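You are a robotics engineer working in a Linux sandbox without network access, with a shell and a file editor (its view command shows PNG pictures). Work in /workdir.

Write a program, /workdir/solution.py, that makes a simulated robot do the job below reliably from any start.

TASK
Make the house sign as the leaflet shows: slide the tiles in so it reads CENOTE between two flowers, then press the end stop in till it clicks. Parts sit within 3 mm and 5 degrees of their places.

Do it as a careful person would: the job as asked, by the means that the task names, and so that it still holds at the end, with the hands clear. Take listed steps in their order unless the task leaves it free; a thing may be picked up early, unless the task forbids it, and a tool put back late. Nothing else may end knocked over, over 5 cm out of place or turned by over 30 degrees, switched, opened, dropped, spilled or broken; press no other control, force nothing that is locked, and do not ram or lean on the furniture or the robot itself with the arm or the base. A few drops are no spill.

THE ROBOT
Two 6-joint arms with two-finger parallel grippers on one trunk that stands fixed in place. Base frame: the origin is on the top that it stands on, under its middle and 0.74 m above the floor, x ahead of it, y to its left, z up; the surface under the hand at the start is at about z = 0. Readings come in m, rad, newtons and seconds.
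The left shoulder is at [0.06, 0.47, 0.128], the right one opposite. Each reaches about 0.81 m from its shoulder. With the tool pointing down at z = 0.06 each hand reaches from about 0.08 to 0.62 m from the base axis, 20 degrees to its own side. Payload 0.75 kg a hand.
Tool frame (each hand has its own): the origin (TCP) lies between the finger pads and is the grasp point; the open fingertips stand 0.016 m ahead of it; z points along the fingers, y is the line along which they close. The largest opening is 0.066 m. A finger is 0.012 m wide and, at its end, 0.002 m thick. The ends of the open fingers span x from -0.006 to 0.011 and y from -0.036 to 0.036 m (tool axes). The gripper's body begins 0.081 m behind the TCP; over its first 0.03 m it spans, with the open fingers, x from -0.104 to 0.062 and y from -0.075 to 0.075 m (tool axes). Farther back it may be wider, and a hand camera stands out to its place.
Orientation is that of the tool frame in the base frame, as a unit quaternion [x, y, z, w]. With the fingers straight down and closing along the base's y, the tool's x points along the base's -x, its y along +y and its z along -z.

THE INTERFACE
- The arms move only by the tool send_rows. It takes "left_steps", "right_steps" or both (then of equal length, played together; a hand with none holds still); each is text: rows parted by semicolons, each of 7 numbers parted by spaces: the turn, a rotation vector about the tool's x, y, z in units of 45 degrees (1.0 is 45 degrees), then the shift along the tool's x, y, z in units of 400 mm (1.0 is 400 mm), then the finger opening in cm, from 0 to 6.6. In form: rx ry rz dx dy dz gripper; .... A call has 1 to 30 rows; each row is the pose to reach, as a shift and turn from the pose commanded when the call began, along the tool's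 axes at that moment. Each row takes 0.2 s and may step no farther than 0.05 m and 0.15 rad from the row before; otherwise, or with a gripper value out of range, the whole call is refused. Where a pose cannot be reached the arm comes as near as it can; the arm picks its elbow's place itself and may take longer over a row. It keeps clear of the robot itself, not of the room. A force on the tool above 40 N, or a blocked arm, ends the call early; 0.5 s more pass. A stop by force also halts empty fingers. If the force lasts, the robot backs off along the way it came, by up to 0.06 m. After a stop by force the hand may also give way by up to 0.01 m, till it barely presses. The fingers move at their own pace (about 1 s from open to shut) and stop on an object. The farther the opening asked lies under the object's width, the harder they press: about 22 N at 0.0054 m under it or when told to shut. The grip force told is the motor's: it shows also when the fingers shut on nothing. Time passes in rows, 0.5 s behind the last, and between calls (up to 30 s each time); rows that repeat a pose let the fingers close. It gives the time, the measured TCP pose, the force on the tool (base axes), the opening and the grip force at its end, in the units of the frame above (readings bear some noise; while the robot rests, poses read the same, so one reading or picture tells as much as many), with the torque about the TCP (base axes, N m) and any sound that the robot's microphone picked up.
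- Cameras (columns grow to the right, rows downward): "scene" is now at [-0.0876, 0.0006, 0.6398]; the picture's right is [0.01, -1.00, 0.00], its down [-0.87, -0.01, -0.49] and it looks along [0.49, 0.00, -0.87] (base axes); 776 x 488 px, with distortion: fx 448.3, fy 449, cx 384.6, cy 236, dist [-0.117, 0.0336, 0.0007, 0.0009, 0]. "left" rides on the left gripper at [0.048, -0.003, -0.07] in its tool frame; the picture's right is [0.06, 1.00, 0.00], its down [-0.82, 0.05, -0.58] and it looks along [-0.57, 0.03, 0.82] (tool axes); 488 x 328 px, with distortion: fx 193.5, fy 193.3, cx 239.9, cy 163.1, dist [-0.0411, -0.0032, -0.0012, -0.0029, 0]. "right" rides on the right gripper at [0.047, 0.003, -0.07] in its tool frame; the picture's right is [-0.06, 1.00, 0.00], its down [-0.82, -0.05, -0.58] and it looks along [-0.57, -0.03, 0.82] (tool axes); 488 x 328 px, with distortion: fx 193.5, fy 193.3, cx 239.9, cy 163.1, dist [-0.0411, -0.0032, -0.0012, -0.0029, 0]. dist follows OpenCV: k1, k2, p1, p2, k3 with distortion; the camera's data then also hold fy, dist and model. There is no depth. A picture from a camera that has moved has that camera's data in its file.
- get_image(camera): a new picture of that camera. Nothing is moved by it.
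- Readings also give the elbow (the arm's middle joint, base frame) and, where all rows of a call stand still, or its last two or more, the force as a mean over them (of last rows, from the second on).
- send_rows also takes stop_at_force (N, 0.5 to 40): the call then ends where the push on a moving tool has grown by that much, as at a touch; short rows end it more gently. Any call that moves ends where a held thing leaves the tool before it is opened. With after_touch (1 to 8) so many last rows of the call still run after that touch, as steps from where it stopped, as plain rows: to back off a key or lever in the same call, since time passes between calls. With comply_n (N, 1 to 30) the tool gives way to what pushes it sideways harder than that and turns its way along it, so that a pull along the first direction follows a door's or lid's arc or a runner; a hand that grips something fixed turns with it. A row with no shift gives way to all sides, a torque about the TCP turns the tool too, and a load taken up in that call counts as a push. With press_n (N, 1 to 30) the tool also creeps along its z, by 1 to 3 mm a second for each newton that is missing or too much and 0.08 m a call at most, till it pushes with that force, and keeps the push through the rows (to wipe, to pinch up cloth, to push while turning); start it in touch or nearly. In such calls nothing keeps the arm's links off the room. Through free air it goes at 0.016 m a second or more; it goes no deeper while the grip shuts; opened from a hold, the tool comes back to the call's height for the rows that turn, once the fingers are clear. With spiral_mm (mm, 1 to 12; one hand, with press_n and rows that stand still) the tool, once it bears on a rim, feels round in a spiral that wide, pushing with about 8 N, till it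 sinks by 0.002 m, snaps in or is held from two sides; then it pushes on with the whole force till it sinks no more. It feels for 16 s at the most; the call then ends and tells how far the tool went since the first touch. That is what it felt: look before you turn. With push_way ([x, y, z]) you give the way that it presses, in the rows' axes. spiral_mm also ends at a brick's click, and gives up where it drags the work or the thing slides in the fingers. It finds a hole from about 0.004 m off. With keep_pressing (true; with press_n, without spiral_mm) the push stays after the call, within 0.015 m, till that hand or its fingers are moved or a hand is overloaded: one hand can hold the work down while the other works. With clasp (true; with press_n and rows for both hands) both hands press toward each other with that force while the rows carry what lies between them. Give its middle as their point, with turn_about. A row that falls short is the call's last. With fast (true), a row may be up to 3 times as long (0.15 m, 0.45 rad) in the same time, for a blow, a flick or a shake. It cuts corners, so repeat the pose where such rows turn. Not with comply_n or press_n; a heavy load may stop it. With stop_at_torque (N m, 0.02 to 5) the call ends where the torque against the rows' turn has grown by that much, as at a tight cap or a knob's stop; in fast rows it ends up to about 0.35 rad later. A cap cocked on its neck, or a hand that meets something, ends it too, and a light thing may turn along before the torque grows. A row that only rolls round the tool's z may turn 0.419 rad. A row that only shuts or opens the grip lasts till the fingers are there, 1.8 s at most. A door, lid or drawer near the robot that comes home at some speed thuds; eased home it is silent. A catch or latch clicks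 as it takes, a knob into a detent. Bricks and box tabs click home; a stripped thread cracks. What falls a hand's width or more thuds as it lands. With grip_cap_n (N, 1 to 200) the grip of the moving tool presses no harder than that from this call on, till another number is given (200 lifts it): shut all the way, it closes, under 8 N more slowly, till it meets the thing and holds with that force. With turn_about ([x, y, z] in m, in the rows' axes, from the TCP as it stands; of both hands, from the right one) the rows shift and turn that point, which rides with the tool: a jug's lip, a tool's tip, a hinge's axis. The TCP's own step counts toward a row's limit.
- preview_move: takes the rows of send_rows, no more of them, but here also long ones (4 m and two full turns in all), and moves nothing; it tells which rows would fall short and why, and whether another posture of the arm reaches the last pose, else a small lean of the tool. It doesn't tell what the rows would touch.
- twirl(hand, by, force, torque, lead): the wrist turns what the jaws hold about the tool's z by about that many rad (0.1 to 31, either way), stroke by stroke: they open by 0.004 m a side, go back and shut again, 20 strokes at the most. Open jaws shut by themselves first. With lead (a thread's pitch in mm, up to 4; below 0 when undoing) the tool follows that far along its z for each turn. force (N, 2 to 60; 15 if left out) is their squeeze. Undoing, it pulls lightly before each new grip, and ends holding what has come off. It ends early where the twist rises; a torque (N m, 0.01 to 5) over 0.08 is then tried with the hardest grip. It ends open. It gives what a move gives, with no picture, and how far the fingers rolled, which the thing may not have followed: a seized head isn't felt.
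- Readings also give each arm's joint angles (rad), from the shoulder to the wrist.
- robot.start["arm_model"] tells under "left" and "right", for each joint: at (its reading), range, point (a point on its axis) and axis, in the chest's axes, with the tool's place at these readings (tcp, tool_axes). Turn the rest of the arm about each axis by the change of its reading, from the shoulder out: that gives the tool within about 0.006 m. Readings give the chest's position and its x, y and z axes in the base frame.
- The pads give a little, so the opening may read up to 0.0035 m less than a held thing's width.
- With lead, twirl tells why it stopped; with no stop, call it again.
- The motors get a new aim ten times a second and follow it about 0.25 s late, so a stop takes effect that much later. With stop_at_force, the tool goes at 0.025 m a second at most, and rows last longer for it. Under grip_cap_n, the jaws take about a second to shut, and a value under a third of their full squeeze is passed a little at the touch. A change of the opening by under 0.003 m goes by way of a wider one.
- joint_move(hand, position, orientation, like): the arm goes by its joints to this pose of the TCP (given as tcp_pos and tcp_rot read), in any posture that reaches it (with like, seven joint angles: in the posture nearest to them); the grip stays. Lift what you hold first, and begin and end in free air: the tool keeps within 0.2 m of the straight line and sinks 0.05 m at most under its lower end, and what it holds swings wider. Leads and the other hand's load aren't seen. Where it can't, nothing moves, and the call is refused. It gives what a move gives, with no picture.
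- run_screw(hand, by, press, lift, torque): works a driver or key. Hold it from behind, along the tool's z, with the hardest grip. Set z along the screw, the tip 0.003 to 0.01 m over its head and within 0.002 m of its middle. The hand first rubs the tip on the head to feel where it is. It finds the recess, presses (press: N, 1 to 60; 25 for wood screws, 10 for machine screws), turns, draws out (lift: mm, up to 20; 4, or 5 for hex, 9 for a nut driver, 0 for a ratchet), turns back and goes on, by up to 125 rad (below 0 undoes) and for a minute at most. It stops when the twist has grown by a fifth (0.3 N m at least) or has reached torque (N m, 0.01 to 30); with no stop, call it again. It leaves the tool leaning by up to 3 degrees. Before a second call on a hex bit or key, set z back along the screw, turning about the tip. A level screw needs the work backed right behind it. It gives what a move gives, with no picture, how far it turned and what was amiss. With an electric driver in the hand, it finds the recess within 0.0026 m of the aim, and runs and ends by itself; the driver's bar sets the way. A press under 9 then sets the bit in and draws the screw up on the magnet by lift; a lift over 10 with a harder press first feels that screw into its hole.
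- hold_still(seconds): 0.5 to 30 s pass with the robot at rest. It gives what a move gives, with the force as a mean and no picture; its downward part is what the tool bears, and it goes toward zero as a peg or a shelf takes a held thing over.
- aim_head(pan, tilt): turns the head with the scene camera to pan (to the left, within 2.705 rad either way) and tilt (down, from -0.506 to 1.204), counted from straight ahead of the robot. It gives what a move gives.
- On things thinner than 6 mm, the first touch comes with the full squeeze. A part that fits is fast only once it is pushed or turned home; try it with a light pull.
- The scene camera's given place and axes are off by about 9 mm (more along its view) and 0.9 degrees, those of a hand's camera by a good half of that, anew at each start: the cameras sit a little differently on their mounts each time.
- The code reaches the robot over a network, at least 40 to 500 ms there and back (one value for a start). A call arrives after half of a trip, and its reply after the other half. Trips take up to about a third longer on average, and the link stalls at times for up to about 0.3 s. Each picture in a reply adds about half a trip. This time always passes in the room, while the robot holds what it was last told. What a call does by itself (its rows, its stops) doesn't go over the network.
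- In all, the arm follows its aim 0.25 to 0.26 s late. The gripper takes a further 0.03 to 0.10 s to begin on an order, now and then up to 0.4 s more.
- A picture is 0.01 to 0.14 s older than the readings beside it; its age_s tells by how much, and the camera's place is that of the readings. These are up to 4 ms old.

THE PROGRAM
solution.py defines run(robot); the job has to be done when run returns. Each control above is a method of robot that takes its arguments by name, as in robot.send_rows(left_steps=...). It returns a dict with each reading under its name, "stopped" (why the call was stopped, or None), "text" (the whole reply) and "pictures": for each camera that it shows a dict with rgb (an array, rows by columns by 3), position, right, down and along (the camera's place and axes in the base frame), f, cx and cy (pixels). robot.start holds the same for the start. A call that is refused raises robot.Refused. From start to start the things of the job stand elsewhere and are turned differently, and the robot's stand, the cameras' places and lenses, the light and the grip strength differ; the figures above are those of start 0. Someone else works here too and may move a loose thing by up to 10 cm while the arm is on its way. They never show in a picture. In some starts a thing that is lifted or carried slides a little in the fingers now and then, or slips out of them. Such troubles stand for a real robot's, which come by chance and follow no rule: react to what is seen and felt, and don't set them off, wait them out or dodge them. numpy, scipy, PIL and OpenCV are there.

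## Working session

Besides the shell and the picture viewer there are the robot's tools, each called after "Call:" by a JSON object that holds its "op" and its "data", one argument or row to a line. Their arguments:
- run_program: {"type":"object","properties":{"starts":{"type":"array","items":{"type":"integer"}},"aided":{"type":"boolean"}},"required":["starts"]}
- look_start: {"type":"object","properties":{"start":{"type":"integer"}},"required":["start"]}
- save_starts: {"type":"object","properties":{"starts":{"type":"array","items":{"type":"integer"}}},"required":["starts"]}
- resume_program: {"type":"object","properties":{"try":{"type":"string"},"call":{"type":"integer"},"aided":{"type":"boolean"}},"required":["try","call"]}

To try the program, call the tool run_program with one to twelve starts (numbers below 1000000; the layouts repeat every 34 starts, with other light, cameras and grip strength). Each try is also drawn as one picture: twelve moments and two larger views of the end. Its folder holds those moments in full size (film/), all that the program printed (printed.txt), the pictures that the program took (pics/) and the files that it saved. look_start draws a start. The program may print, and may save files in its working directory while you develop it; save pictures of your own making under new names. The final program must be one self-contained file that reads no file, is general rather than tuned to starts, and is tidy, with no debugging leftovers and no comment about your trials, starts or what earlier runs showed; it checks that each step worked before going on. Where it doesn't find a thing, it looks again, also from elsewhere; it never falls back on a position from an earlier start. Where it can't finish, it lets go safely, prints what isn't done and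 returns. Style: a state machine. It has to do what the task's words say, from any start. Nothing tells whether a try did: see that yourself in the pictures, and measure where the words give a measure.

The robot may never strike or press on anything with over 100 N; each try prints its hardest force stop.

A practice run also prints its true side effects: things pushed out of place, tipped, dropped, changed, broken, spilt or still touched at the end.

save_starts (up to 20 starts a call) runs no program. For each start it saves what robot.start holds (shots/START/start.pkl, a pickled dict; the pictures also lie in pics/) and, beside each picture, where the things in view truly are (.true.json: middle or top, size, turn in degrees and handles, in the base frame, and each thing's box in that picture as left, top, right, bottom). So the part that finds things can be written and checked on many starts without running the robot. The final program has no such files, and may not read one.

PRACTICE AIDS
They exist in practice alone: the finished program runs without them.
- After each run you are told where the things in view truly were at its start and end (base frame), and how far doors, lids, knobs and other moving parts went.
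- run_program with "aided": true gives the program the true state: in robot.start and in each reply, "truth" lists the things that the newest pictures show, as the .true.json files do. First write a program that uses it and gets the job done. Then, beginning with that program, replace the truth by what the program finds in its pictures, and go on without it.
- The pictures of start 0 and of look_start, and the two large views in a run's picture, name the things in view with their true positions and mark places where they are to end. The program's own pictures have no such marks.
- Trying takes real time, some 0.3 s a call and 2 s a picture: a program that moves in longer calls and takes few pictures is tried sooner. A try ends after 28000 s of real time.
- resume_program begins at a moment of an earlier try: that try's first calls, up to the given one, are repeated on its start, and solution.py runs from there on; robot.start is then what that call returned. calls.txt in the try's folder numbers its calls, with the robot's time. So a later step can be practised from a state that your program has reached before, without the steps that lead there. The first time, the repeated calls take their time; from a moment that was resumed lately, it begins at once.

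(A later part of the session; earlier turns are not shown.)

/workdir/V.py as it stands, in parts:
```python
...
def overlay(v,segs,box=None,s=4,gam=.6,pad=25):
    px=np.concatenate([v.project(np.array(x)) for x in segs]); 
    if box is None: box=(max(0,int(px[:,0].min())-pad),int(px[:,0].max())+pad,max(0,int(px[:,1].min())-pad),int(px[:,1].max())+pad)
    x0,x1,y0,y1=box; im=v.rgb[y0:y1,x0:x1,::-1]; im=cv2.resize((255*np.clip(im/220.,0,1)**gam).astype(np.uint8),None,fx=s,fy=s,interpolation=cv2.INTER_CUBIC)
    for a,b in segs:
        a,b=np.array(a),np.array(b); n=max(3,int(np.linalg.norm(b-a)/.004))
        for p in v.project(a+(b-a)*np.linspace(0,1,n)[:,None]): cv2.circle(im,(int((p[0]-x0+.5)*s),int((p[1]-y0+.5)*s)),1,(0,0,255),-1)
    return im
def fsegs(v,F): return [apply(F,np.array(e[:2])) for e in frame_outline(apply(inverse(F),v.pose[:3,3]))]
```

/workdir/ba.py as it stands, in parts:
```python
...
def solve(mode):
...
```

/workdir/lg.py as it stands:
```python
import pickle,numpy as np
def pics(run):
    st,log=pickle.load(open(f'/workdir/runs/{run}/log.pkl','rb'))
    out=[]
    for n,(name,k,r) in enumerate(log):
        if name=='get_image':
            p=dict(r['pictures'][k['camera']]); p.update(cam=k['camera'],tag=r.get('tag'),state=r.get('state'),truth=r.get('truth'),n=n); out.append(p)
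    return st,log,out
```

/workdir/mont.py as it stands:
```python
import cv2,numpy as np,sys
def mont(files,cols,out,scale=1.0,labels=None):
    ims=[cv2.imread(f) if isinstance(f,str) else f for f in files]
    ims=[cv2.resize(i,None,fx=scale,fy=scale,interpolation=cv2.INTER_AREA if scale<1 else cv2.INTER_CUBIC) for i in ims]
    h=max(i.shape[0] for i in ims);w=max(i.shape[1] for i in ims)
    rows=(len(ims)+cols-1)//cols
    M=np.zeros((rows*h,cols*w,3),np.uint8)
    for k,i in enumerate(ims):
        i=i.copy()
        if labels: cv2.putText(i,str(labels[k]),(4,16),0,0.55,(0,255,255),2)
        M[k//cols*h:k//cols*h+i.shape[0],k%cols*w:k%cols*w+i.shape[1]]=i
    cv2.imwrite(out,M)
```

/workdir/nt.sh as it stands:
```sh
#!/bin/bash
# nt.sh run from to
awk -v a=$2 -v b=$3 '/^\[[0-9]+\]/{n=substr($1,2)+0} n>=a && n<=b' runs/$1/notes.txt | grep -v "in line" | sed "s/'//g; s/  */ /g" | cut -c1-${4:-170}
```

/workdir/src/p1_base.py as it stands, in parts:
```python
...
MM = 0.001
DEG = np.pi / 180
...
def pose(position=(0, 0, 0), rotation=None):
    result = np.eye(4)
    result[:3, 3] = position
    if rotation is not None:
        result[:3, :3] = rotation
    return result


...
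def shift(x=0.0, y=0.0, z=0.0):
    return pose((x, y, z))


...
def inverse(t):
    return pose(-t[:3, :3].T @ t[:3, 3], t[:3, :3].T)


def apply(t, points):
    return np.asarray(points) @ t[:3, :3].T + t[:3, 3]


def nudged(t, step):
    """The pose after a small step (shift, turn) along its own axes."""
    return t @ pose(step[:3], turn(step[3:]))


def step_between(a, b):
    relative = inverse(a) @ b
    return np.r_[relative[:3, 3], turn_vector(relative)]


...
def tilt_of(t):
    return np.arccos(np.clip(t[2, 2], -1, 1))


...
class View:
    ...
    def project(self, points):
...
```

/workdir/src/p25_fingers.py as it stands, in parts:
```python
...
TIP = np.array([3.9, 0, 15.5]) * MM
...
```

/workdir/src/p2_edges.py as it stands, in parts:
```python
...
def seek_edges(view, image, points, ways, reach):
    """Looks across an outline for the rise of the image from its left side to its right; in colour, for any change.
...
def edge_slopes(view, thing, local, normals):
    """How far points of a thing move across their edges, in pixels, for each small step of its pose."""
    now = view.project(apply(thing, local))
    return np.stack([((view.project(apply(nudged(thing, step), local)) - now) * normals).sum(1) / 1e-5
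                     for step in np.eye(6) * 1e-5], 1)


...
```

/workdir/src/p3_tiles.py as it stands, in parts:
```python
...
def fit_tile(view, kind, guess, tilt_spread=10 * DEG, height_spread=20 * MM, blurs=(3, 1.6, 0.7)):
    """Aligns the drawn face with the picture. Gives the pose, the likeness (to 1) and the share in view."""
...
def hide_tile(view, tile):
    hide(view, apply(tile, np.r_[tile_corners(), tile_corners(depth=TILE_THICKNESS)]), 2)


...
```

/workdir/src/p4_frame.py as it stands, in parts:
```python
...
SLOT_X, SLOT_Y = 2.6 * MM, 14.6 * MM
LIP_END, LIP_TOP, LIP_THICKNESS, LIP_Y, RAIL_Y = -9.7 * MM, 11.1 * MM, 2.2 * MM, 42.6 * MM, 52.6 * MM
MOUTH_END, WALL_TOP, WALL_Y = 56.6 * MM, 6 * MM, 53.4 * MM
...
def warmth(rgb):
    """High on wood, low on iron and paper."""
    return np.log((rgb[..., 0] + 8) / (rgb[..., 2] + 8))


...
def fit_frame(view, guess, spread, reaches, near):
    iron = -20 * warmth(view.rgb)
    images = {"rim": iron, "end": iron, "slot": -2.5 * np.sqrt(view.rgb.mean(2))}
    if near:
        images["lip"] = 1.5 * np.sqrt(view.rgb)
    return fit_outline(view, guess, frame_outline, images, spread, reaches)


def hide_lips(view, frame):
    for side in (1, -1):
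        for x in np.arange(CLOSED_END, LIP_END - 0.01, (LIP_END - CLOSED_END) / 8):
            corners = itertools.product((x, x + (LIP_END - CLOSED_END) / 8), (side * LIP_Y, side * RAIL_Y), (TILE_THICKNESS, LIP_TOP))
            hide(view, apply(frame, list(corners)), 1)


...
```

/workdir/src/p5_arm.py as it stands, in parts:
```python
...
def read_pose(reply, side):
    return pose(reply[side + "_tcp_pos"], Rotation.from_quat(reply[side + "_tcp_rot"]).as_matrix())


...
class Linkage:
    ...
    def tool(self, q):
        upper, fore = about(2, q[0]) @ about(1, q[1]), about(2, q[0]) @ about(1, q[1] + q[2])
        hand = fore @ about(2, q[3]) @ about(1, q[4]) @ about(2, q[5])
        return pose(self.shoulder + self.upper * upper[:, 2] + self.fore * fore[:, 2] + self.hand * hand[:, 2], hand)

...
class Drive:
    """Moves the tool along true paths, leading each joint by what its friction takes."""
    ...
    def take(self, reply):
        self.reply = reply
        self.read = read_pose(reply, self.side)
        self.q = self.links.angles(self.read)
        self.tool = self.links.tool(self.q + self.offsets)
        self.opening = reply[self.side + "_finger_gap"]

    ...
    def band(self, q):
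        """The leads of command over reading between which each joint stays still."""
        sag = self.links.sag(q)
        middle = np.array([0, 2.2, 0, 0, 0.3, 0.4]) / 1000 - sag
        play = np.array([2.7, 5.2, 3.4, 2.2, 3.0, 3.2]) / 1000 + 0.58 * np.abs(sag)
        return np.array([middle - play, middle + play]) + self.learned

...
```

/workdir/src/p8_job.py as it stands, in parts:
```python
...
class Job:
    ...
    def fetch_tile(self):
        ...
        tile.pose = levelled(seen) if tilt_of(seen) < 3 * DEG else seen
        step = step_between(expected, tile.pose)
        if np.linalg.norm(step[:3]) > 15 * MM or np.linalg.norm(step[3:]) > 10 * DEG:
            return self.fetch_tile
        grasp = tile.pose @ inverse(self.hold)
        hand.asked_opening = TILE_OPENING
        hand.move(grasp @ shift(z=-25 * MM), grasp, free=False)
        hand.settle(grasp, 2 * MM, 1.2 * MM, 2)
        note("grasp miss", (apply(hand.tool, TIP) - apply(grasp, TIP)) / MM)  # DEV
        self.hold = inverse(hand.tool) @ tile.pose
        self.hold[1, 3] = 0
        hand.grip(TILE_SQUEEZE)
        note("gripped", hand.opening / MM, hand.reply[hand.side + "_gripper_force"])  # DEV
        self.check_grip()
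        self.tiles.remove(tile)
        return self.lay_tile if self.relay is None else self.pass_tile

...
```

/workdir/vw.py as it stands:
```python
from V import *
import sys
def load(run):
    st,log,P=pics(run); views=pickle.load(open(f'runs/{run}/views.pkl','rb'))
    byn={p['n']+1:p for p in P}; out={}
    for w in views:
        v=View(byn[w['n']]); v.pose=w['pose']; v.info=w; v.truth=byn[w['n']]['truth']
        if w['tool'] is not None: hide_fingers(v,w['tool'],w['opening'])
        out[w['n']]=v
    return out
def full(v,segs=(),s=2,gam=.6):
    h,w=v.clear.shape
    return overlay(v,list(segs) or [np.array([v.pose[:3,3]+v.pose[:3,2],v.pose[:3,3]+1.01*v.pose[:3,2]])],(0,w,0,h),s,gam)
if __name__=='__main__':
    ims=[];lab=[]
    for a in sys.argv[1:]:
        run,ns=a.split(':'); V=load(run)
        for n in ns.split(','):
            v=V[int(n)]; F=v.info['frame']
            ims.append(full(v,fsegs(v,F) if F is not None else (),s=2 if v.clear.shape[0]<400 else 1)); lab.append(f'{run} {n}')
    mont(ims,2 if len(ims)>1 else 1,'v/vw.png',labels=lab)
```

```bash
cd /workdir && cat > mv.py <<'E'
from V import *
import sys
def moves(run):
    out=[]
    for m in pickle.load(open(f'runs/{run}/moves.pkl','rb')):
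        path=np.vstack([m['q0'],m['path']])
        ways,still=[np.zeros(6)],path[0].copy()
        for q in path[1:]:
            moved=np.abs(q-still)>0.0008
            ways.append(np.where(moved,np.sign(q-still),ways[-1])); still[moved]=q[moved]
        ways=np.array(ways); w=ways[-1]
        m['way']=w; m['err']=m['q']-path[-1]
        m['lw']=np.where(w<0,m['learned'][0],np.where(w>0,m['learned'][1],m['learned'].mean(0)))
        m['edge']=m['lw']-m['err']   # edge as met, less the model's
        tr=np.zeros(6); rows=np.zeros(6); vmax=np.zeros(6)
        for j in range(6):
            k=len(ways)-1
            while k>0 and ways[k,j]==w[j]: k-=1
            tr[j]=abs(path[-1,j]-path[k,j]); rows[j]=len(ways)-1-k; vmax[j]=np.abs(np.diff(path[k:,j])).max() if k<len(ways)-1 else 0
        m.update(tr=tr,rows=rows,vmax=vmax,full=path); out.append(m)
    return out
if __name__=='__main__':
    for m in moves(sys.argv[1]):
        if m['side']==sys.argv[2] and int(sys.argv[3])<=m['n']<=int(sys.argv[4]):
            print(m['n'],'F' if m['free'] else '-',len(m['path']),' | '.join('%+d tr%4.0f v%3.0f L%5.1f e%5.1f'%(m['way'][j],m['tr'][j]*1e3,m['vmax'][j]*1e3,m['lw'][j]*1e3,m['err'][j]*1e3) for j in (1,2,4)), (m['band'][:,[1,2]].T*1e3).round(0).ravel())
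E
python mv.py 010_start10 left 100 140
```

```text
112 F 32 +1 tr 933 v 44 L -0.2 e  1.1 | +1 tr   7 v  5 L  1.3 e  5.0 | -1 tr  12 v  9 L -0.2 e  2.7 [-42.  -3. -13.   1.]
113 F 3 +1 tr  10 v  7 L -0.5 e  0.0 | +1 tr   8 v  6 L  0.1 e -1.3 | -1 tr  28 v 18 L -0.8 e  3.0 [-42.  -3. -13.   1.]
114 - 6 +1 tr  62 v 19 L -0.5 e  2.4 | -1 tr 102 v 32 L -0.3 e -5.6 | +1 tr  38 v 12 L  1.1 e  3.2 [-44.  -4. -13.   1.]
115 - 6 +1 tr  70 v 22 L -0.5 e -0.7 | -1 tr 118 v 37 L -0.3 e -2.3 | +1 tr  48 v 15 L  1.1 e  3.1 [-46.  -4. -13.   1.]
116 F 6 +1 tr   5 v  4 L -0.5 e 18.8 | +1 tr 237 v119 L  0.4 e  5.5 | -1 tr 105 v 48 L -1.6 e -2.8 [-43.  -3. -13.   1.]
117 F 3 -1 tr   7 v  5 L -1.2 e -0.9 | +1 tr   8 v  5 L -1.0 e  2.1 | -1 tr  22 v 14 L -0.9 e -3.8 [-42.  -3. -13.   1.]
118 - 4 +1 tr  63 v 25 L -2.5 e -3.9 | -1 tr 105 v 42 L -0.3 e -0.2 | +1 tr  45 v 18 L  1.1 e -0.1 [-44.  -4. -13.   1.]
119 - 4 +1 tr  76 v 30 L -2.5 e -5.3 | -1 tr 124 v 49 L -0.3 e  1.2 | +1 tr  52 v 21 L  1.1 e -0.2 [-46.  -4. -13.   1.]
120 F 6 +1 tr   5 v  4 L -2.5 e 22.7 | +1 tr 231 v116 L -1.5 e -5.3 | -1 tr  98 v 44 L  0.1 e  2.8 [-43.  -3. -13.   1.]
121 F 3 -1 tr  11 v  7 L -1.0 e  1.0 | +1 tr  19 v 12 L -0.2 e  0.0 | -1 tr  28 v 18 L -0.6 e -0.6 [-42.  -3. -13.   1.]
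122 - 10 +1 tr  61 v  9 L -4.5 e -3.9 | -1 tr 103 v 15 L -0.3 e -5.8 | +1 tr  42 v  6 L  1.1 e  7.0 [-44.  -4. -13.   1.]
123 - 10 +1 tr  76 v 11 L -4.5 e -5.9 | -1 tr 118 v 17 L -0.3 e -0.9 | +1 tr  45 v  7 L  1.1 e  2.3 [-46.  -4. -13.   1.]
125 F 30 +1 tr   5 v  4 L -4.5 e  0.6 | +1 tr 196 v  9 L -0.2 e  1.1 | -1 tr  84 v  9 L -0.5 e -0.1 [-43.  -3. -13.   1.]
126 F 3 +1 tr  11 v  7 L -4.7 e -7.0 | +1 tr  13 v  8 L -0.5 e  2.4 | -1 tr  25 v 16 L -0.5 e  2.0 [-43.  -3. -13.   1.]
127 - 6 +1 tr  69 v 21 L -2.9 e -4.6 | -1 tr 107 v 33 L -0.3 e -0.4 | +1 tr  40 v 13 L  1.1 e  2.2 [-45.  -4. -13.   1.]
128 - 6 +1 tr  78 v 24 L -2.9 e-10.7 | -1 tr 126 v 39 L -0.3 e  1.9 | +1 tr  51 v 16 L  1.1 e  1.4 [-46.  -4. -13.   1.]
129 F 6 +1 tr   5 v  4 L -2.9 e 17.6 | +1 tr 229 v115 L -1.1 e -1.0 | -1 tr  95 v 43 L -1.0 e  0.8 [-43.  -3. -13.   1.]
130 F 3 -1 tr   6 v  4 L -1.2 e  2.1 | +1 tr  15 v  9 L -0.8 e -2.7 | -1 tr  26 v 16 L -1.2 e -0.5 [-43.  -3. -13.   1.]
131 - 4 +1 tr  60 v 24 L -4.9 e -8.1 | -1 tr 101 v 40 L -0.3 e  1.6 | +1 tr  43 v 17 L  1.1 e  2.3 [-45.  -4. -13.   1.]
132 - 4 +1 tr  81 v 32 L -4.9 e -7.3 | -1 tr 128 v 51 L -0.3 e -2.6 | +1 tr  51 v 20 L  1.1 e  3.9 [-46.  -4. -13.   1.]
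133 F 7 +1 tr   5 v  4 L -4.9 e 16.6 | +1 tr 234 v 83 L -0.1 e  0.3 | -1 tr  99 v 32 L -1.0 e  1.9 [-43.  -3. -13.   1.]
134 F 3 -1 tr   5 v  3 L -1.8 e  1.9 | +1 tr  13 v  9 L -0.2 e -2.4 | -1 tr  27 v 17 L -1.5 e -0.5 [-43.  -3. -13.   1.]
135 - 9 +1 tr  60 v 10 L -6.9 e -6.3 | -1 tr 102 v 17 L -0.3 e -2.1 | +1 tr  43 v  7 L  1.1 e  5.7 [-45.  -4. -13.   1.]
136 - 10 +1 tr  79 v 11 L -6.9 e-10.4 | -1 tr 124 v 18 L -0.3 e -3.1 | +1 tr  47 v  7 L  1.1 e  4.8 [-46.  -4. -14.   1.]
```

```bash
cd /workdir && cat > mv2.py <<'E'
from mv import *
from scipy.optimize import minimize_scalar
class R: pass
M=[]
for s in (0,25,10,2):
    st,log=pickle.load(open(f'runs/010_start{s}/log.pkl','rb'))
    r=R(); r.start=st; D={side:Drive(r,side) for side in ('left','right')}
    touch={int(l[1:l.index(']')]) for l in open(f'runs/010_start{s}/notes.txt') if 'TOUCH' in l}
    for m in moves(f'010_start{s}'):
        if any(0<t-m['n']<6 for t in touch) and not m['free']: continue
        d=D[m['side']]; path=m['full']
        ways,still=[np.zeros(6)],path[0].copy()
        for q in path[1:]:
            moved=np.abs(q-still)>0.0008
            ways.append(np.where(moved,np.sign(q-still),ways[-1])); still[moved]=q[moved]
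        cm=[];B=[]
        for q,way in zip(path,ways[1:]+ways[-1:]):
            b=d.band(q); low,high=b+m['learned']; cm.append(q+(low+high+way*(high-low))/2); B.append(b)
        cm=[path[0]+(B[0]+m['learned']).mean(0)]+cm+[cm[-1],path[-1]+(low+high)/2]; B=[B[0]]+B+[B[-1]]*2
        m['cm']=np.array(cm); m['B']=np.array(B); m['s']=s; m['d']=d; M.append(m)
N=max(len(m['cm']) for m in M)+3
def padded(k): return np.array([np.concatenate([np.repeat(m[k][:1],N-3-len(m[k]),0),m[k],np.repeat(m[k][-1:],3,0)]) for m in M])
C,B=padded('cm'),padded('B'); Q0=np.array([m['q0'] for m in M]); Q1=np.array([m['q'] for m in M])
def sim(tau,T=0):
    q=Q0.copy(); v=0*q; n=20; dt=.2/n
    for k in range(N-1):
        for i in range(n):
            f=(i+1)/n; c=C[:,k]*(1-f)+C[:,k+1]*f; b=B[:,k]*(1-f)+B[:,k+1]*f
            e=c-q
            if T==0: q=q+(e-np.clip(e,b[:,0],b[:,1]))*(1-np.exp(-dt/tau))
            else:
                e=e+v*T*T/dt; v=(e-np.clip(e,b[:,0],b[:,1]))/(T*T/dt+tau+dt); q=q+v*dt
    return q
if __name__=='__main__':
  print(len(M),'raw',np.sqrt(np.mean(np.array([m['err'] for m in M])**2,0))*1e3)
  for T in (0,.03,.06):
    for tau in (.01,.05,.1,.15,.2,.3):
        e=(Q1-sim(tau,T))*1e3; print(T,tau,np.sqrt(np.mean(e**2,0)),np.median(np.abs(e),0)*1.48)
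E
OMP_NUM_THREADS=1 python mv2.py
```

```text
273 raw [1.71 5.46 3.56 2.18 3.18 3.33]
0 0.01 [1.72 2.84 3.53 2.25 3.18 3.33] [1.38 2.83 3.39 2.05 2.82 2.95]
0 0.05 [1.72 2.8  3.51 2.25 3.18 3.33] [1.4  2.81 3.41 2.05 2.78 2.96]
0 0.1 [1.72 2.79 3.6  2.29 3.17 3.37] [1.38 2.82 3.48 2.03 2.87 3.02]
0 0.15 [1.83 3.02 3.95 2.42 3.37 3.55] [1.36 2.92 3.89 2.06 2.99 3.19]
0 0.2 [1.98 4.02 4.81 2.5  3.76 3.74] [1.4  3.78 4.55 2.04 3.62 3.59]
0 0.3 [2.6  8.32 6.62 2.84 4.53 4.4 ] [1.91 7.73 7.53 2.29 5.04 4.23]
0.03 0.01 [1.86 3.17 3.55 2.23 3.29 3.32] [1.44 3.11 3.43 1.97 2.88 2.99]
0.03 0.05 [1.72 2.81 3.53 2.25 3.19 3.32] [1.39 2.82 3.4  2.05 2.84 2.95]
0.03 0.1 [1.72 2.79 3.59 2.29 3.17 3.37] [1.38 2.81 3.42 2.04 2.79 3.03]
0.03 0.15 [1.83 3.01 3.94 2.42 3.36 3.54] [1.36 2.89 3.87 2.07 2.99 3.18]
0.03 0.2 [1.98 4.04 4.82 2.5  3.76 3.75] [1.41 3.76 4.56 2.04 3.63 3.6 ]
0.03 0.3 [2.63 8.42 6.66 2.85 4.55 4.43] [1.92 7.82 7.58 2.31 5.09 4.22]
0.06 0.01 [1.8  4.47 3.76 2.21 3.62 3.31] [1.43 3.12 3.29 1.96 3.   2.82]
0.06 0.05 [1.82 3.09 3.53 2.23 3.28 3.3 ] [1.43 3.08 3.37 1.97 2.84 2.91]
0.06 0.1 [1.72 2.79 3.51 2.25 3.18 3.32] [1.4  2.78 3.41 2.05 2.77 2.96]
0.06 0.15 [1.77 2.87 3.75 2.35 3.24 3.46] [1.35 2.78 3.6  2.02 2.93 3.05]
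0.06 0.2 [1.93 3.69 4.53 2.48 3.64 3.69] [1.42 3.36 4.27 2.04 3.41 3.49]
0.06 0.3 [2.54 7.99 6.5  2.81 4.47 4.34] [1.89 7.44 7.34 2.26 4.93 4.12]
```

```bash
cd /workdir && cat > mv3.py <<'E'
from mv2 import *
S=sim(.05); E=Q1-S
def tcp(E): return np.array([apply(m['d'].links.tool(m['q']),TIP)-apply(m['d'].links.tool(m['q']-e),TIP) for m,e in zip(M,E)])/MM
W=np.array([m['way'] for m in M]); key=np.array([m['s']*2+(m['side']=='left') for m in M])
print('model only',np.sqrt((tcp(E)**2).mean(0)),np.abs(tcp(E)).max(0))
E2=E.copy()
for j in range(6):
    print(j,[(w,round(E[W[:,j]==w,j].mean()*1e3,1),[int(round(E[(W[:,j]==w)&(key==k),j].mean()*1e3)) for k in np.unique(key)]) for w in (-1,1)])
    for w in (-1,1):
        E2[W[:,j]==w,j]-=E[W[:,j]==w,j].mean()
print('common means',np.sqrt((tcp(E2)**2).mean(0)))
for j in range(6):
    for w in (-1,1):
        for k in np.unique(key):
            sel=(W[:,j]==w)&(key==k); E2[sel,j]-=E2[sel,j].mean()
print('oracle',np.sqrt((tcp(E2)**2).mean(0)),np.sqrt((E2**2).mean(0))*1e3)
for g in (.05,.1,.15,.25):
    L={k:np.zeros((2,6)) for k in key}; E3=E.copy()
    for i,m in enumerate(M):
        sel=(W[i]==[[-1],[1]]); E3[i]=E[i]-(L[key[i]]*sel).sum(0)
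        if m['free']: L[key[i]]+=g*np.clip(E3[i],-.008,.008)*sel
    print(g,np.sqrt((tcp(E3)**2).mean(0)),np.abs(tcp(E3)).max(0))
print(np.corrcoef(E2.T))
E
OMP_NUM_THREADS=1 python mv3.py | sed 's/np.float64//g'
```

```text
model only [0.64 0.62 1.09] [1.79 2.21 5.59]
0 [(-1, (0.3), [-1, 0, 0, 1, 2, 0, 0, 0]), (1, (0.4), [1, 0, 1, 0, 2, 0, 1, -1])]
1 [(-1, (-0.5), [0, -2, -1, -1, 0, 1, 0, 1]), (1, (0.0), [-2, 1, 0, 1, 0, 0, 1, 0])]
2 [(-1, (-0.5), [1, 1, 1, -4, 1, 0, -2, -1]), (1, (-0.3), [1, 1, -2, -1, -1, 0, -1, -1])]
3 [(-1, (-0.7), [-2, 1, 0, -1, -2, -1, -1, 0]), (1, (0.7), [2, -1, 1, 1, -1, 1, 1, 0])]
4 [(-1, (0.9), [1, 0, 0, 3, 1, 1, 2, 1]), (1, (1.2), [0, 2, 1, 3, 1, 1, 0, 1])]
5 [(-1, (-0.3), [-2, 0, 1, -2, 2, 0, -2, 1]), (1, (0.9), [2, 0, 2, 1, 2, 3, 1, -1])]
common means [0.64 0.61 1.08]
oracle [0.58 0.57 1.08] [1.54 2.58 3.2  2.   2.81 3.05]
0.05 [0.62 0.59 1.09] [1.79 2.16 5.94]
0.1 [0.62 0.59 1.12] [1.77 2.1  6.25]
0.15 [0.62 0.59 1.16] [1.75 2.08 6.54]
0.25 [0.64 0.61 1.24] [1.77 2.25 7.04]
[[ 1.    0.02  0.02 -0.42 -0.05  0.61]
 [ 0.02  1.   -0.51 -0.01  0.36 -0.03]
 [ 0.02 -0.51  1.    0.04 -0.71  0.04]
 [-0.42 -0.01  0.04  1.    0.02 -0.57]
 [-0.05  0.36 -0.71  0.02  1.   -0.1 ]
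 [ 0.61 -0.03  0.04 -0.57 -0.1   1.  ]]
```

```bash
cd /workdir && python - <<'E'
from V import *
import re
for s in (0,4,10,2,22,25):
    st,log=pickle.load(open(f'runs/009_start{s}/log.pkl','rb'))
    L=open(f'runs/009_start{s}/notes.txt').read().split('\n'); out=[]
    for i,l in enumerate(L):
        if 'grasp miss' in l:
            n=int(l[1:l.index(']')]); z=float(l[:-1].split()[-1].strip('[')); g=[x for x in L[i:i+3] if 'gripped' in x][0]; n2=int(g[1:g.index(']')])
            side='left' if 'left_steps' in log[n-1][1] else 'right'
            a,b=log[n-1][2],log[n2-1][2]
            out.append('%s %.1f>%.1f%s'%(side[0],z,(b[side+'_tcp_pos'][2]-a[side+'_tcp_pos'][2])*1e3,'' if b[side+'_finger_gap']>.045 else ' FAIL'))
    print(s,' | '.join(out))
E
```

```text
0 r 0.5>0.3 | l 0.9>0.0 | r -0.4>0.1 | l 1.1>0.2 | l 0.8>0.1 | r 0.8>0.0
4 r -0.2>0.0 | r -0.2>0.1 | r -0.3>-0.2 | l 1.3>0.0 | r -0.9>-0.2 | r 0.4>0.0 | l 0.4>0.2 | r -0.3>0.1 | r 0.9>0.0 | r 0.8>0.0
10 r -0.3>0.1 | l -0.7>0.3 | l -0.6>0.2 | l 0.7>0.0 | l -1.0>0.0 | l 1.2>-0.1 | r 0.7>0.4 | l -0.4>0.1 | l 0.4>0.2 | r 0.4>0.3 | l 0.6>0.1 | r 0.4>0.1 | r 0.4>0.0 | l 1.7>-3.2 | l 5.2>0.3 FAIL | l 5.0>0.4 FAIL
2 r -0.7>0.1 | l 0.8>0.9 | l 0.3>0.1 | l 0.7>0.4 | l -5.5>0.0 | l -4.4>1.0
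22 r -0.3>0.3 | l 1.7>0.1 | r 0.1>0.4 | r 0.9>0.2 | l 5.3>0.3 FAIL | l -0.5>0.0 | r -0.9>0.1 | r 1.2>-0.4 | l -0.4>0.1 | r 0.1>0.0 | r 0.5>0.3 | r 0.6>0.1
25 r -0.7>0.2 | l 0.3>0.1 | l 1.8>2.7 FAIL | l 1.1>3.6 FAIL | l -0.0>0.2 | r -0.2>0.1 | l -0.7>0.1 | l 0.9>0.1 | r -0.9>0.0 | l 0.3>0.1 | l 1.1>-0.1 | l 1.1>1.0
```

```bash
cd /workdir && cat > t10.py <<'E'
from vw import *
ims=[];lab=[]
for run,n in (('009_start2',82),('009_start2',103),('009_start0',103),('009_start0',124)):
    V=load(run); v=V[n]; F0=v.info['frame']
    t,l,s=fit_tile(v,v.info['kind'],v.info['tool']@v.info['hold']); hide_tile(v,t)
    F,sh=fit_frame(v,F0,(6*MM,6*MM,2*MM,DEG/2,DEG/2,1.5*DEG),(12,7,4,2,2),True)
    print(apply(inverse(F),v.pose[:3,3])/MM,[ (t['centre'],t['yaw']) for t in v.truth if 'frame' in t['name']])
    u=v.project(F[:3,3])[0]; x0=int(np.clip(u-110,0,488-220))
    ims.append(overlay(v,fsegs(v,F),(x0,x0+220,0,150),3,.7)); lab.append(f'{run} {n}')
mont(ims,2,'v/a.png',labels=lab)
E
python t10.py
```

```text
[36.34 47.87 97.16] [([0.202, -0.064, 0.01], 97.0)]
[ 38.79   5.52 123.13] [([0.202, -0.064, 0.01], 97.0)]
[ 48.89 -38.11 102.68] [([0.22, 0.115, 0.01], -103.0)]
[ 52.38 -36.09 102.19] [([0.22, 0.115, 0.01], -103.0)]
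```

View /workdir/v/a.png

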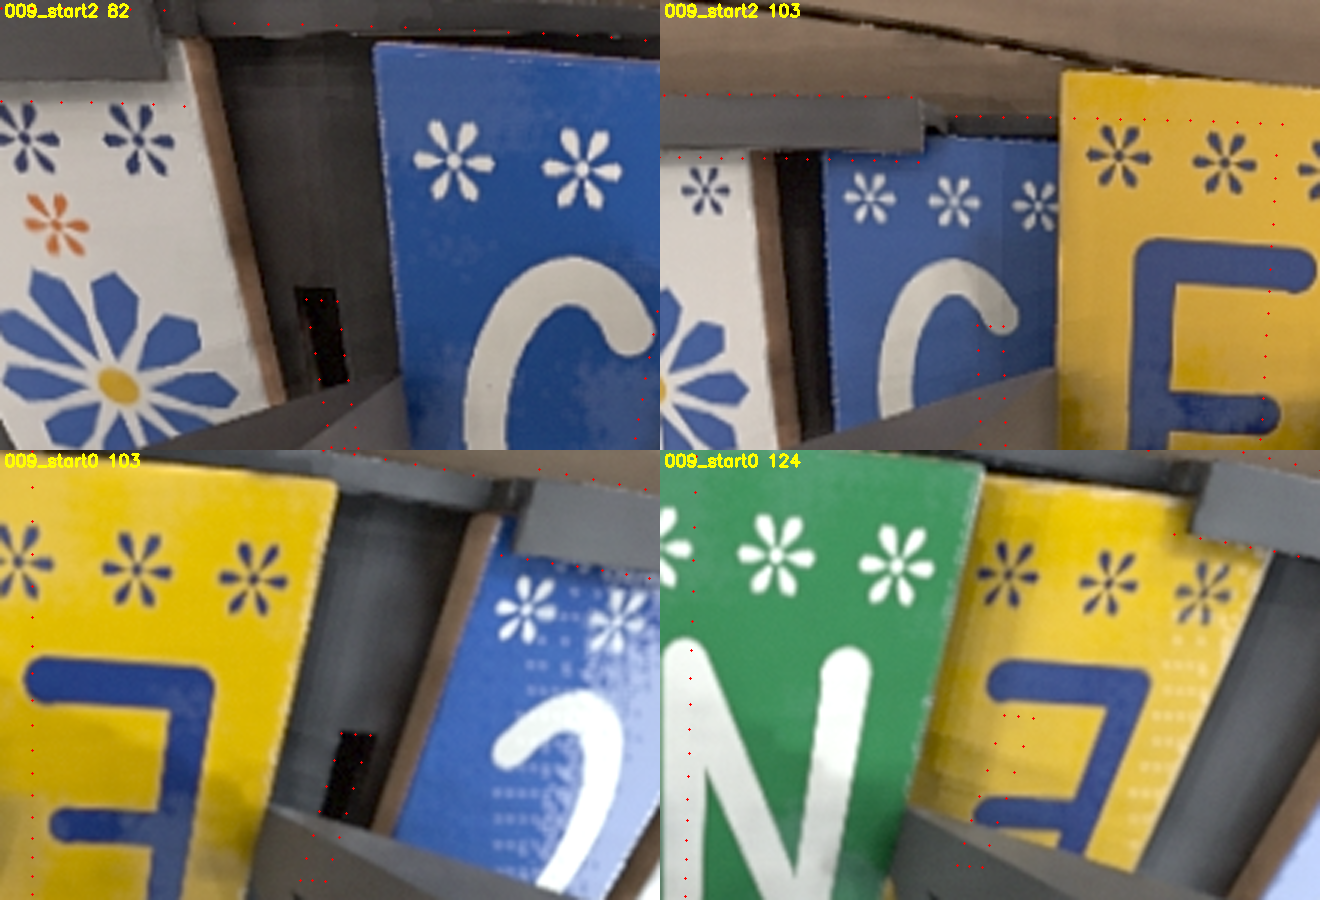

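```bash
cd /workdir && cat > t11.py <<'E'
from vw import *
import V as VV
P0=dict(SLOT_X=2.6,SLOT_Y=14.6,LIP_Y=42.6,LIP_TOP=11.1,LT=2.2,RAIL_Y=52.6,WT=6,W0=51.7,W1=53.4,ME=56.6,PL=1.5,LE=-9.7)
def outline(eye,P):
    P={k:v*MM for k,v in P.items()}
    c=[(-P['SLOT_X'],P['SLOT_Y'],0),(P['SLOT_X'],P['SLOT_Y'],0),(P['SLOT_X'],-P['SLOT_Y'],0),(-P['SLOT_X'],-P['SLOT_Y'],0)]
    ed=[(a,b,'slot','slot%d'%i,5 if i%2==0 else 12) for i,(a,b) in enumerate(zip(c,c[1:]+c[:1]))]
    for side in (1,-1):
        inn=side*eye[1]<RAIL_Y; near='near' if side*eye[1]>0 else 'far'
        lip,wall=(P['LIP_TOP'],P['WT']) if inn else (-P['PL'],-P['PL'])
        ed+=[(*[(-.13,side*P['RAIL_Y'],lip),(-.012,side*P['RAIL_Y'],lip)][::side],'rim','rail '+near+str(inn),40),
             (*[(-.0037,side*P['W0'],wall),(.054,side*P['W1'],wall)][::side],'rim','wall '+near+str(inn),20)]
        b=side*eye[1]<LIP_Y; z=P['LIP_TOP']-P['LT']*b
        ed+=[((-.13,side*P['LIP_Y'],z),(-.011,side*P['LIP_Y'],z),'lip','lip '+near+str(b),40)]
        z=P['LIP_TOP']-P['LT']*(eye[0]>LIP_END)
        ed+=[((P['LE'],side*.0435,z),(P['LE'],side*.047,z),'lip','lipend',2)]
    z=0 if eye[0]<MOUTH_END else -P['PL']
    return ed+[((P['ME'],.047,z),(P['ME'],-.047,z),'rim','end',25)]
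def pts(eye,P):
    ed=outline(eye,P); p=[];w=[];nm=[];lb=[]
    for a,b,name,l,n in ed:
        a,b=np.array(a),np.array(b); p.append(a+(b-a)*((np.arange(n)+.5)/n*.9+.05)[:,None]); w.append(np.tile((b-a)/np.linalg.norm(b-a),(n,1))); nm+=[name]*n; lb+=[l]*n
    return np.concatenate(p),np.concatenate(w),np.array(nm),np.array(lb)
data=[]
for s in (0,4,10,22,25):
    run=f'009_start{s}'; Vs=load(run); L=open(f'runs/{run}/notes.txt').read().split('\n'); last=None; ns=sorted(Vs)
    for l in L:
        if ' slid [' in l and abs(float(l.split('[')[2].split()[0]))<8:
            n=int(l[1:l.index(']')]); kind=Vs[n].info['kind']; nxt=[k for k in ns if k>n]
            if not nxt: continue
            F=Vs[nxt[0]].info['frame']; v=Vs[n]; cl=v.clear.copy(); hide_lips(v,F)
            t,lk,sh=fit_tile(v,kind,F@shift(-.031,0,.008)); v.clear=cl
            if lk>.95: data.append(dict(v=v,F=F,t=t,tag=(s,n)))
            # the laid view just before
            v=Vs[ns[ns.index(n)-1]]; t,lk,sh=fit_tile(v,kind,v.info['tool']@v.info['hold']); hide_tile(v,t)
            if lk>.85 and tilt_of(t)<1.3*DEG: data.append(dict(v=v,F=F,t=t,tag=(s,ns[ns.index(n)-1])))
print(len(data))
for d in data:
    v=d['v']; iron=-20*warmth(v.rgb); d['im']=dict(rim=iron,slot=-2.5*np.sqrt(v.rgb.mean(2)),lip=1.5*np.sqrt(v.rgb))
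P=dict(P0); keys=list(P)
for reach in (5,4,3,2,2,2):
    H=np.diag(np.full(len(keys),1/1.**2)); g=np.array([P0[k]-P[k] for k in keys])/1.**2; keep=[]; res={}
    for d in data:
        v,F=d['v'],d['F']; eye=apply(inverse(F),v.pose[:3,3]); p,w,nm,lb=pts(eye,P)
        N=np.zeros((len(p),2));o=np.zeros(len(p));r=o.copy()
        for name,im in d['im'].items():
            k=nm==name; N[k],o[k],r[k]=seek_edges(v,im,apply(F,p[k]),w[k]@F[:3,:3].T,reach)
        W=np.clip(r,0,1)**2*.25/(1+(o/max(.6,reach/3))**2)**2/.25
        A=edge_slopes(v,F,p,N); u=v.project(apply(F,p))
        Bm=np.stack([((v.project(apply(F,pts(eye,{**P,k:P[k]+.01})[0]))-u)*N).sum(1)/.01 for k in keys],1)
        def pr(F): 
            s=step_between(F,d['t']); return np.array([(s[2]-.008)/.0003,*( (inverse(F)@d['t'])[:2,2]/(.4*DEG)),s[1]/.0007])
        r0=pr(F); J=np.stack([(pr(nudged(F,e*1e-5))-r0)/1e-5 for e in np.eye(6)],1)
        Haa=(A.T*W)@A+J.T@J+np.eye(6)*1e3; ga=(A.T*W)@o-J.T@r0; Hab=(A.T*W)@Bm
        H+=(Bm.T*W)@Bm-Hab.T@np.linalg.solve(Haa,Hab); g+=(Bm.T*W)@o-Hab.T@np.linalg.solve(Haa,ga); keep.append((Haa,ga,Hab))
        for l in set(lb):
            k=(lb==l)&(r>.45)
            if k.sum()>=2: res.setdefault(l,[]).append(np.median(o[k]))
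        d['r0']=r0
    x=np.linalg.solve(H,g)
    for k,a in zip(keys,x): P[k]+=a
    for d,(Haa,ga,Hab) in zip(data,keep): d['F']=nudged(d['F'],np.linalg.solve(Haa,ga-Hab@x))
print({k:round(float(a),2) for k,a in P.items()}); print(np.sqrt(np.diag(np.linalg.inv(H))))
for l in sorted(res): print(l,len(res[l]),round(np.mean(res[l]),2),round(np.std(res[l]),2))
R0=np.array([d['r0'] for d in data]); print(R0.mean(0),R0.std(0))
E
OMP_NUM_THREADS=1 python t11.py
```

```text
55
{'SLOT_X': 2.86, 'SLOT_Y': 15.14, 'LIP_Y': 42.92, 'LIP_TOP': 10.54, 'LT': 0.9, 'RAIL_Y': 52.15, 'WT': 4.06, 'W0': 52.28, 'W1': 53.97, 'ME': 56.37, 'PL': 1.5, 'LE': -9.8}
[0.03 0.05 0.05 0.16 0.14 0.06 0.14 0.07 0.07 0.07 1.   0.08]
end 27 -0.01 0.16
lip farTrue 27 -0.27 0.79
lip nearFalse 24 0.06 0.12
lip nearTrue 30 -0.01 0.15
lipend 46 0.13 1.07
rail farTrue 27 -0.03 0.14
rail nearTrue 27 0.05 0.18
slot0 40 0.09 0.47
slot1 55 0.02 0.65
slot2 42 0.21 0.48
slot3 55 0.18 1.2
wall farTrue 55 0.12 0.43
wall nearTrue 33 0.0 0.12
[0.03 0.15 0.   0.02] [0.58 0.65 0.36 0.57]
```

```bash
cd /workdir && ./nt.sh 009_start22 114 132 | grep -v "^[EOCT*] \["; python - <<'E'
from V import *
for s in (0,4,10,2,22,25):
    st,log,P=pics(f'009_start{s}'); last={}
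    P0=[dict(truth=st['truth'],n=0,cam='scene')]+P
    prev=None
    for p in P0:
        if p['cam']!='scene': continue
        if s==22 and p['n']>30: print(p['n'],[(t['name'][:6],t['centre'],t['yaw']) for t in p['truth'] if t['centre'][1]>.2])
st,log,P=pics('009_start22')
for p in P:
    if 110<p['n']<130: print(p['n'],p['cam'],[(t['name'][:6],t['centre'],t['yaw']) for t in p['truth'] if t['centre'][1]>.2])
E
```

```text
[117] spot N 0.99 1.00 [-3.09 0.52 -4.72 0.36 0.4 -0.44]
[120] grasp miss [ 2.5 -1.33 5.3 ]
[122] gripped 37.90 0.60
[122] TROUBLE no tile is in the fingers
[122] == recover 3 left 276.20
[123] == survey 3 left 277.70
[125] survey 3 [ 137.86 -244.34 10.62 -0. -0. -102.34] 
N [ 291.35 254.34 14.19 -1.32 0.41 -119.65]
[125] == fetch_tile 3 left 281.70
[125] plan N 3.43 left [0. 0. 0.] True
[127] spot N 0.99 1.00 [-4.11 1.14 -6.06 0.55 0.39 -0.44]
[128] grasp miss [ 1.57 -0.73 -0.45]
[130] gripped 47.30 29.80
[130] == pass_tile 3 left 297.20
[132] held 0.99 [-0.05 -0.22 -0.08 -0.11 0. 0.16]
[132] frame {rim: (18, 1.0), end: (28, 1.0), slot: (0, 0.0), lip: (41, 0.95)} [-2.34 -0.42 -1. 0.32 -0.42 -0.29]
37 [('letter', [0.341, 0.292, 0.004], -123.0)]
124 [('letter', [0.298, 0.257, 0.004], -121.0)]
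285 []
112 right [('letter', [0.341, 0.292, 0.004], -123.0)]
116 left [('letter', [0.341, 0.292, 0.004], -123.0)]
124 scene [('letter', [0.298, 0.257, 0.004], -121.0)]
126 left [('letter', [0.298, 0.257, 0.004], -121.0)]
```

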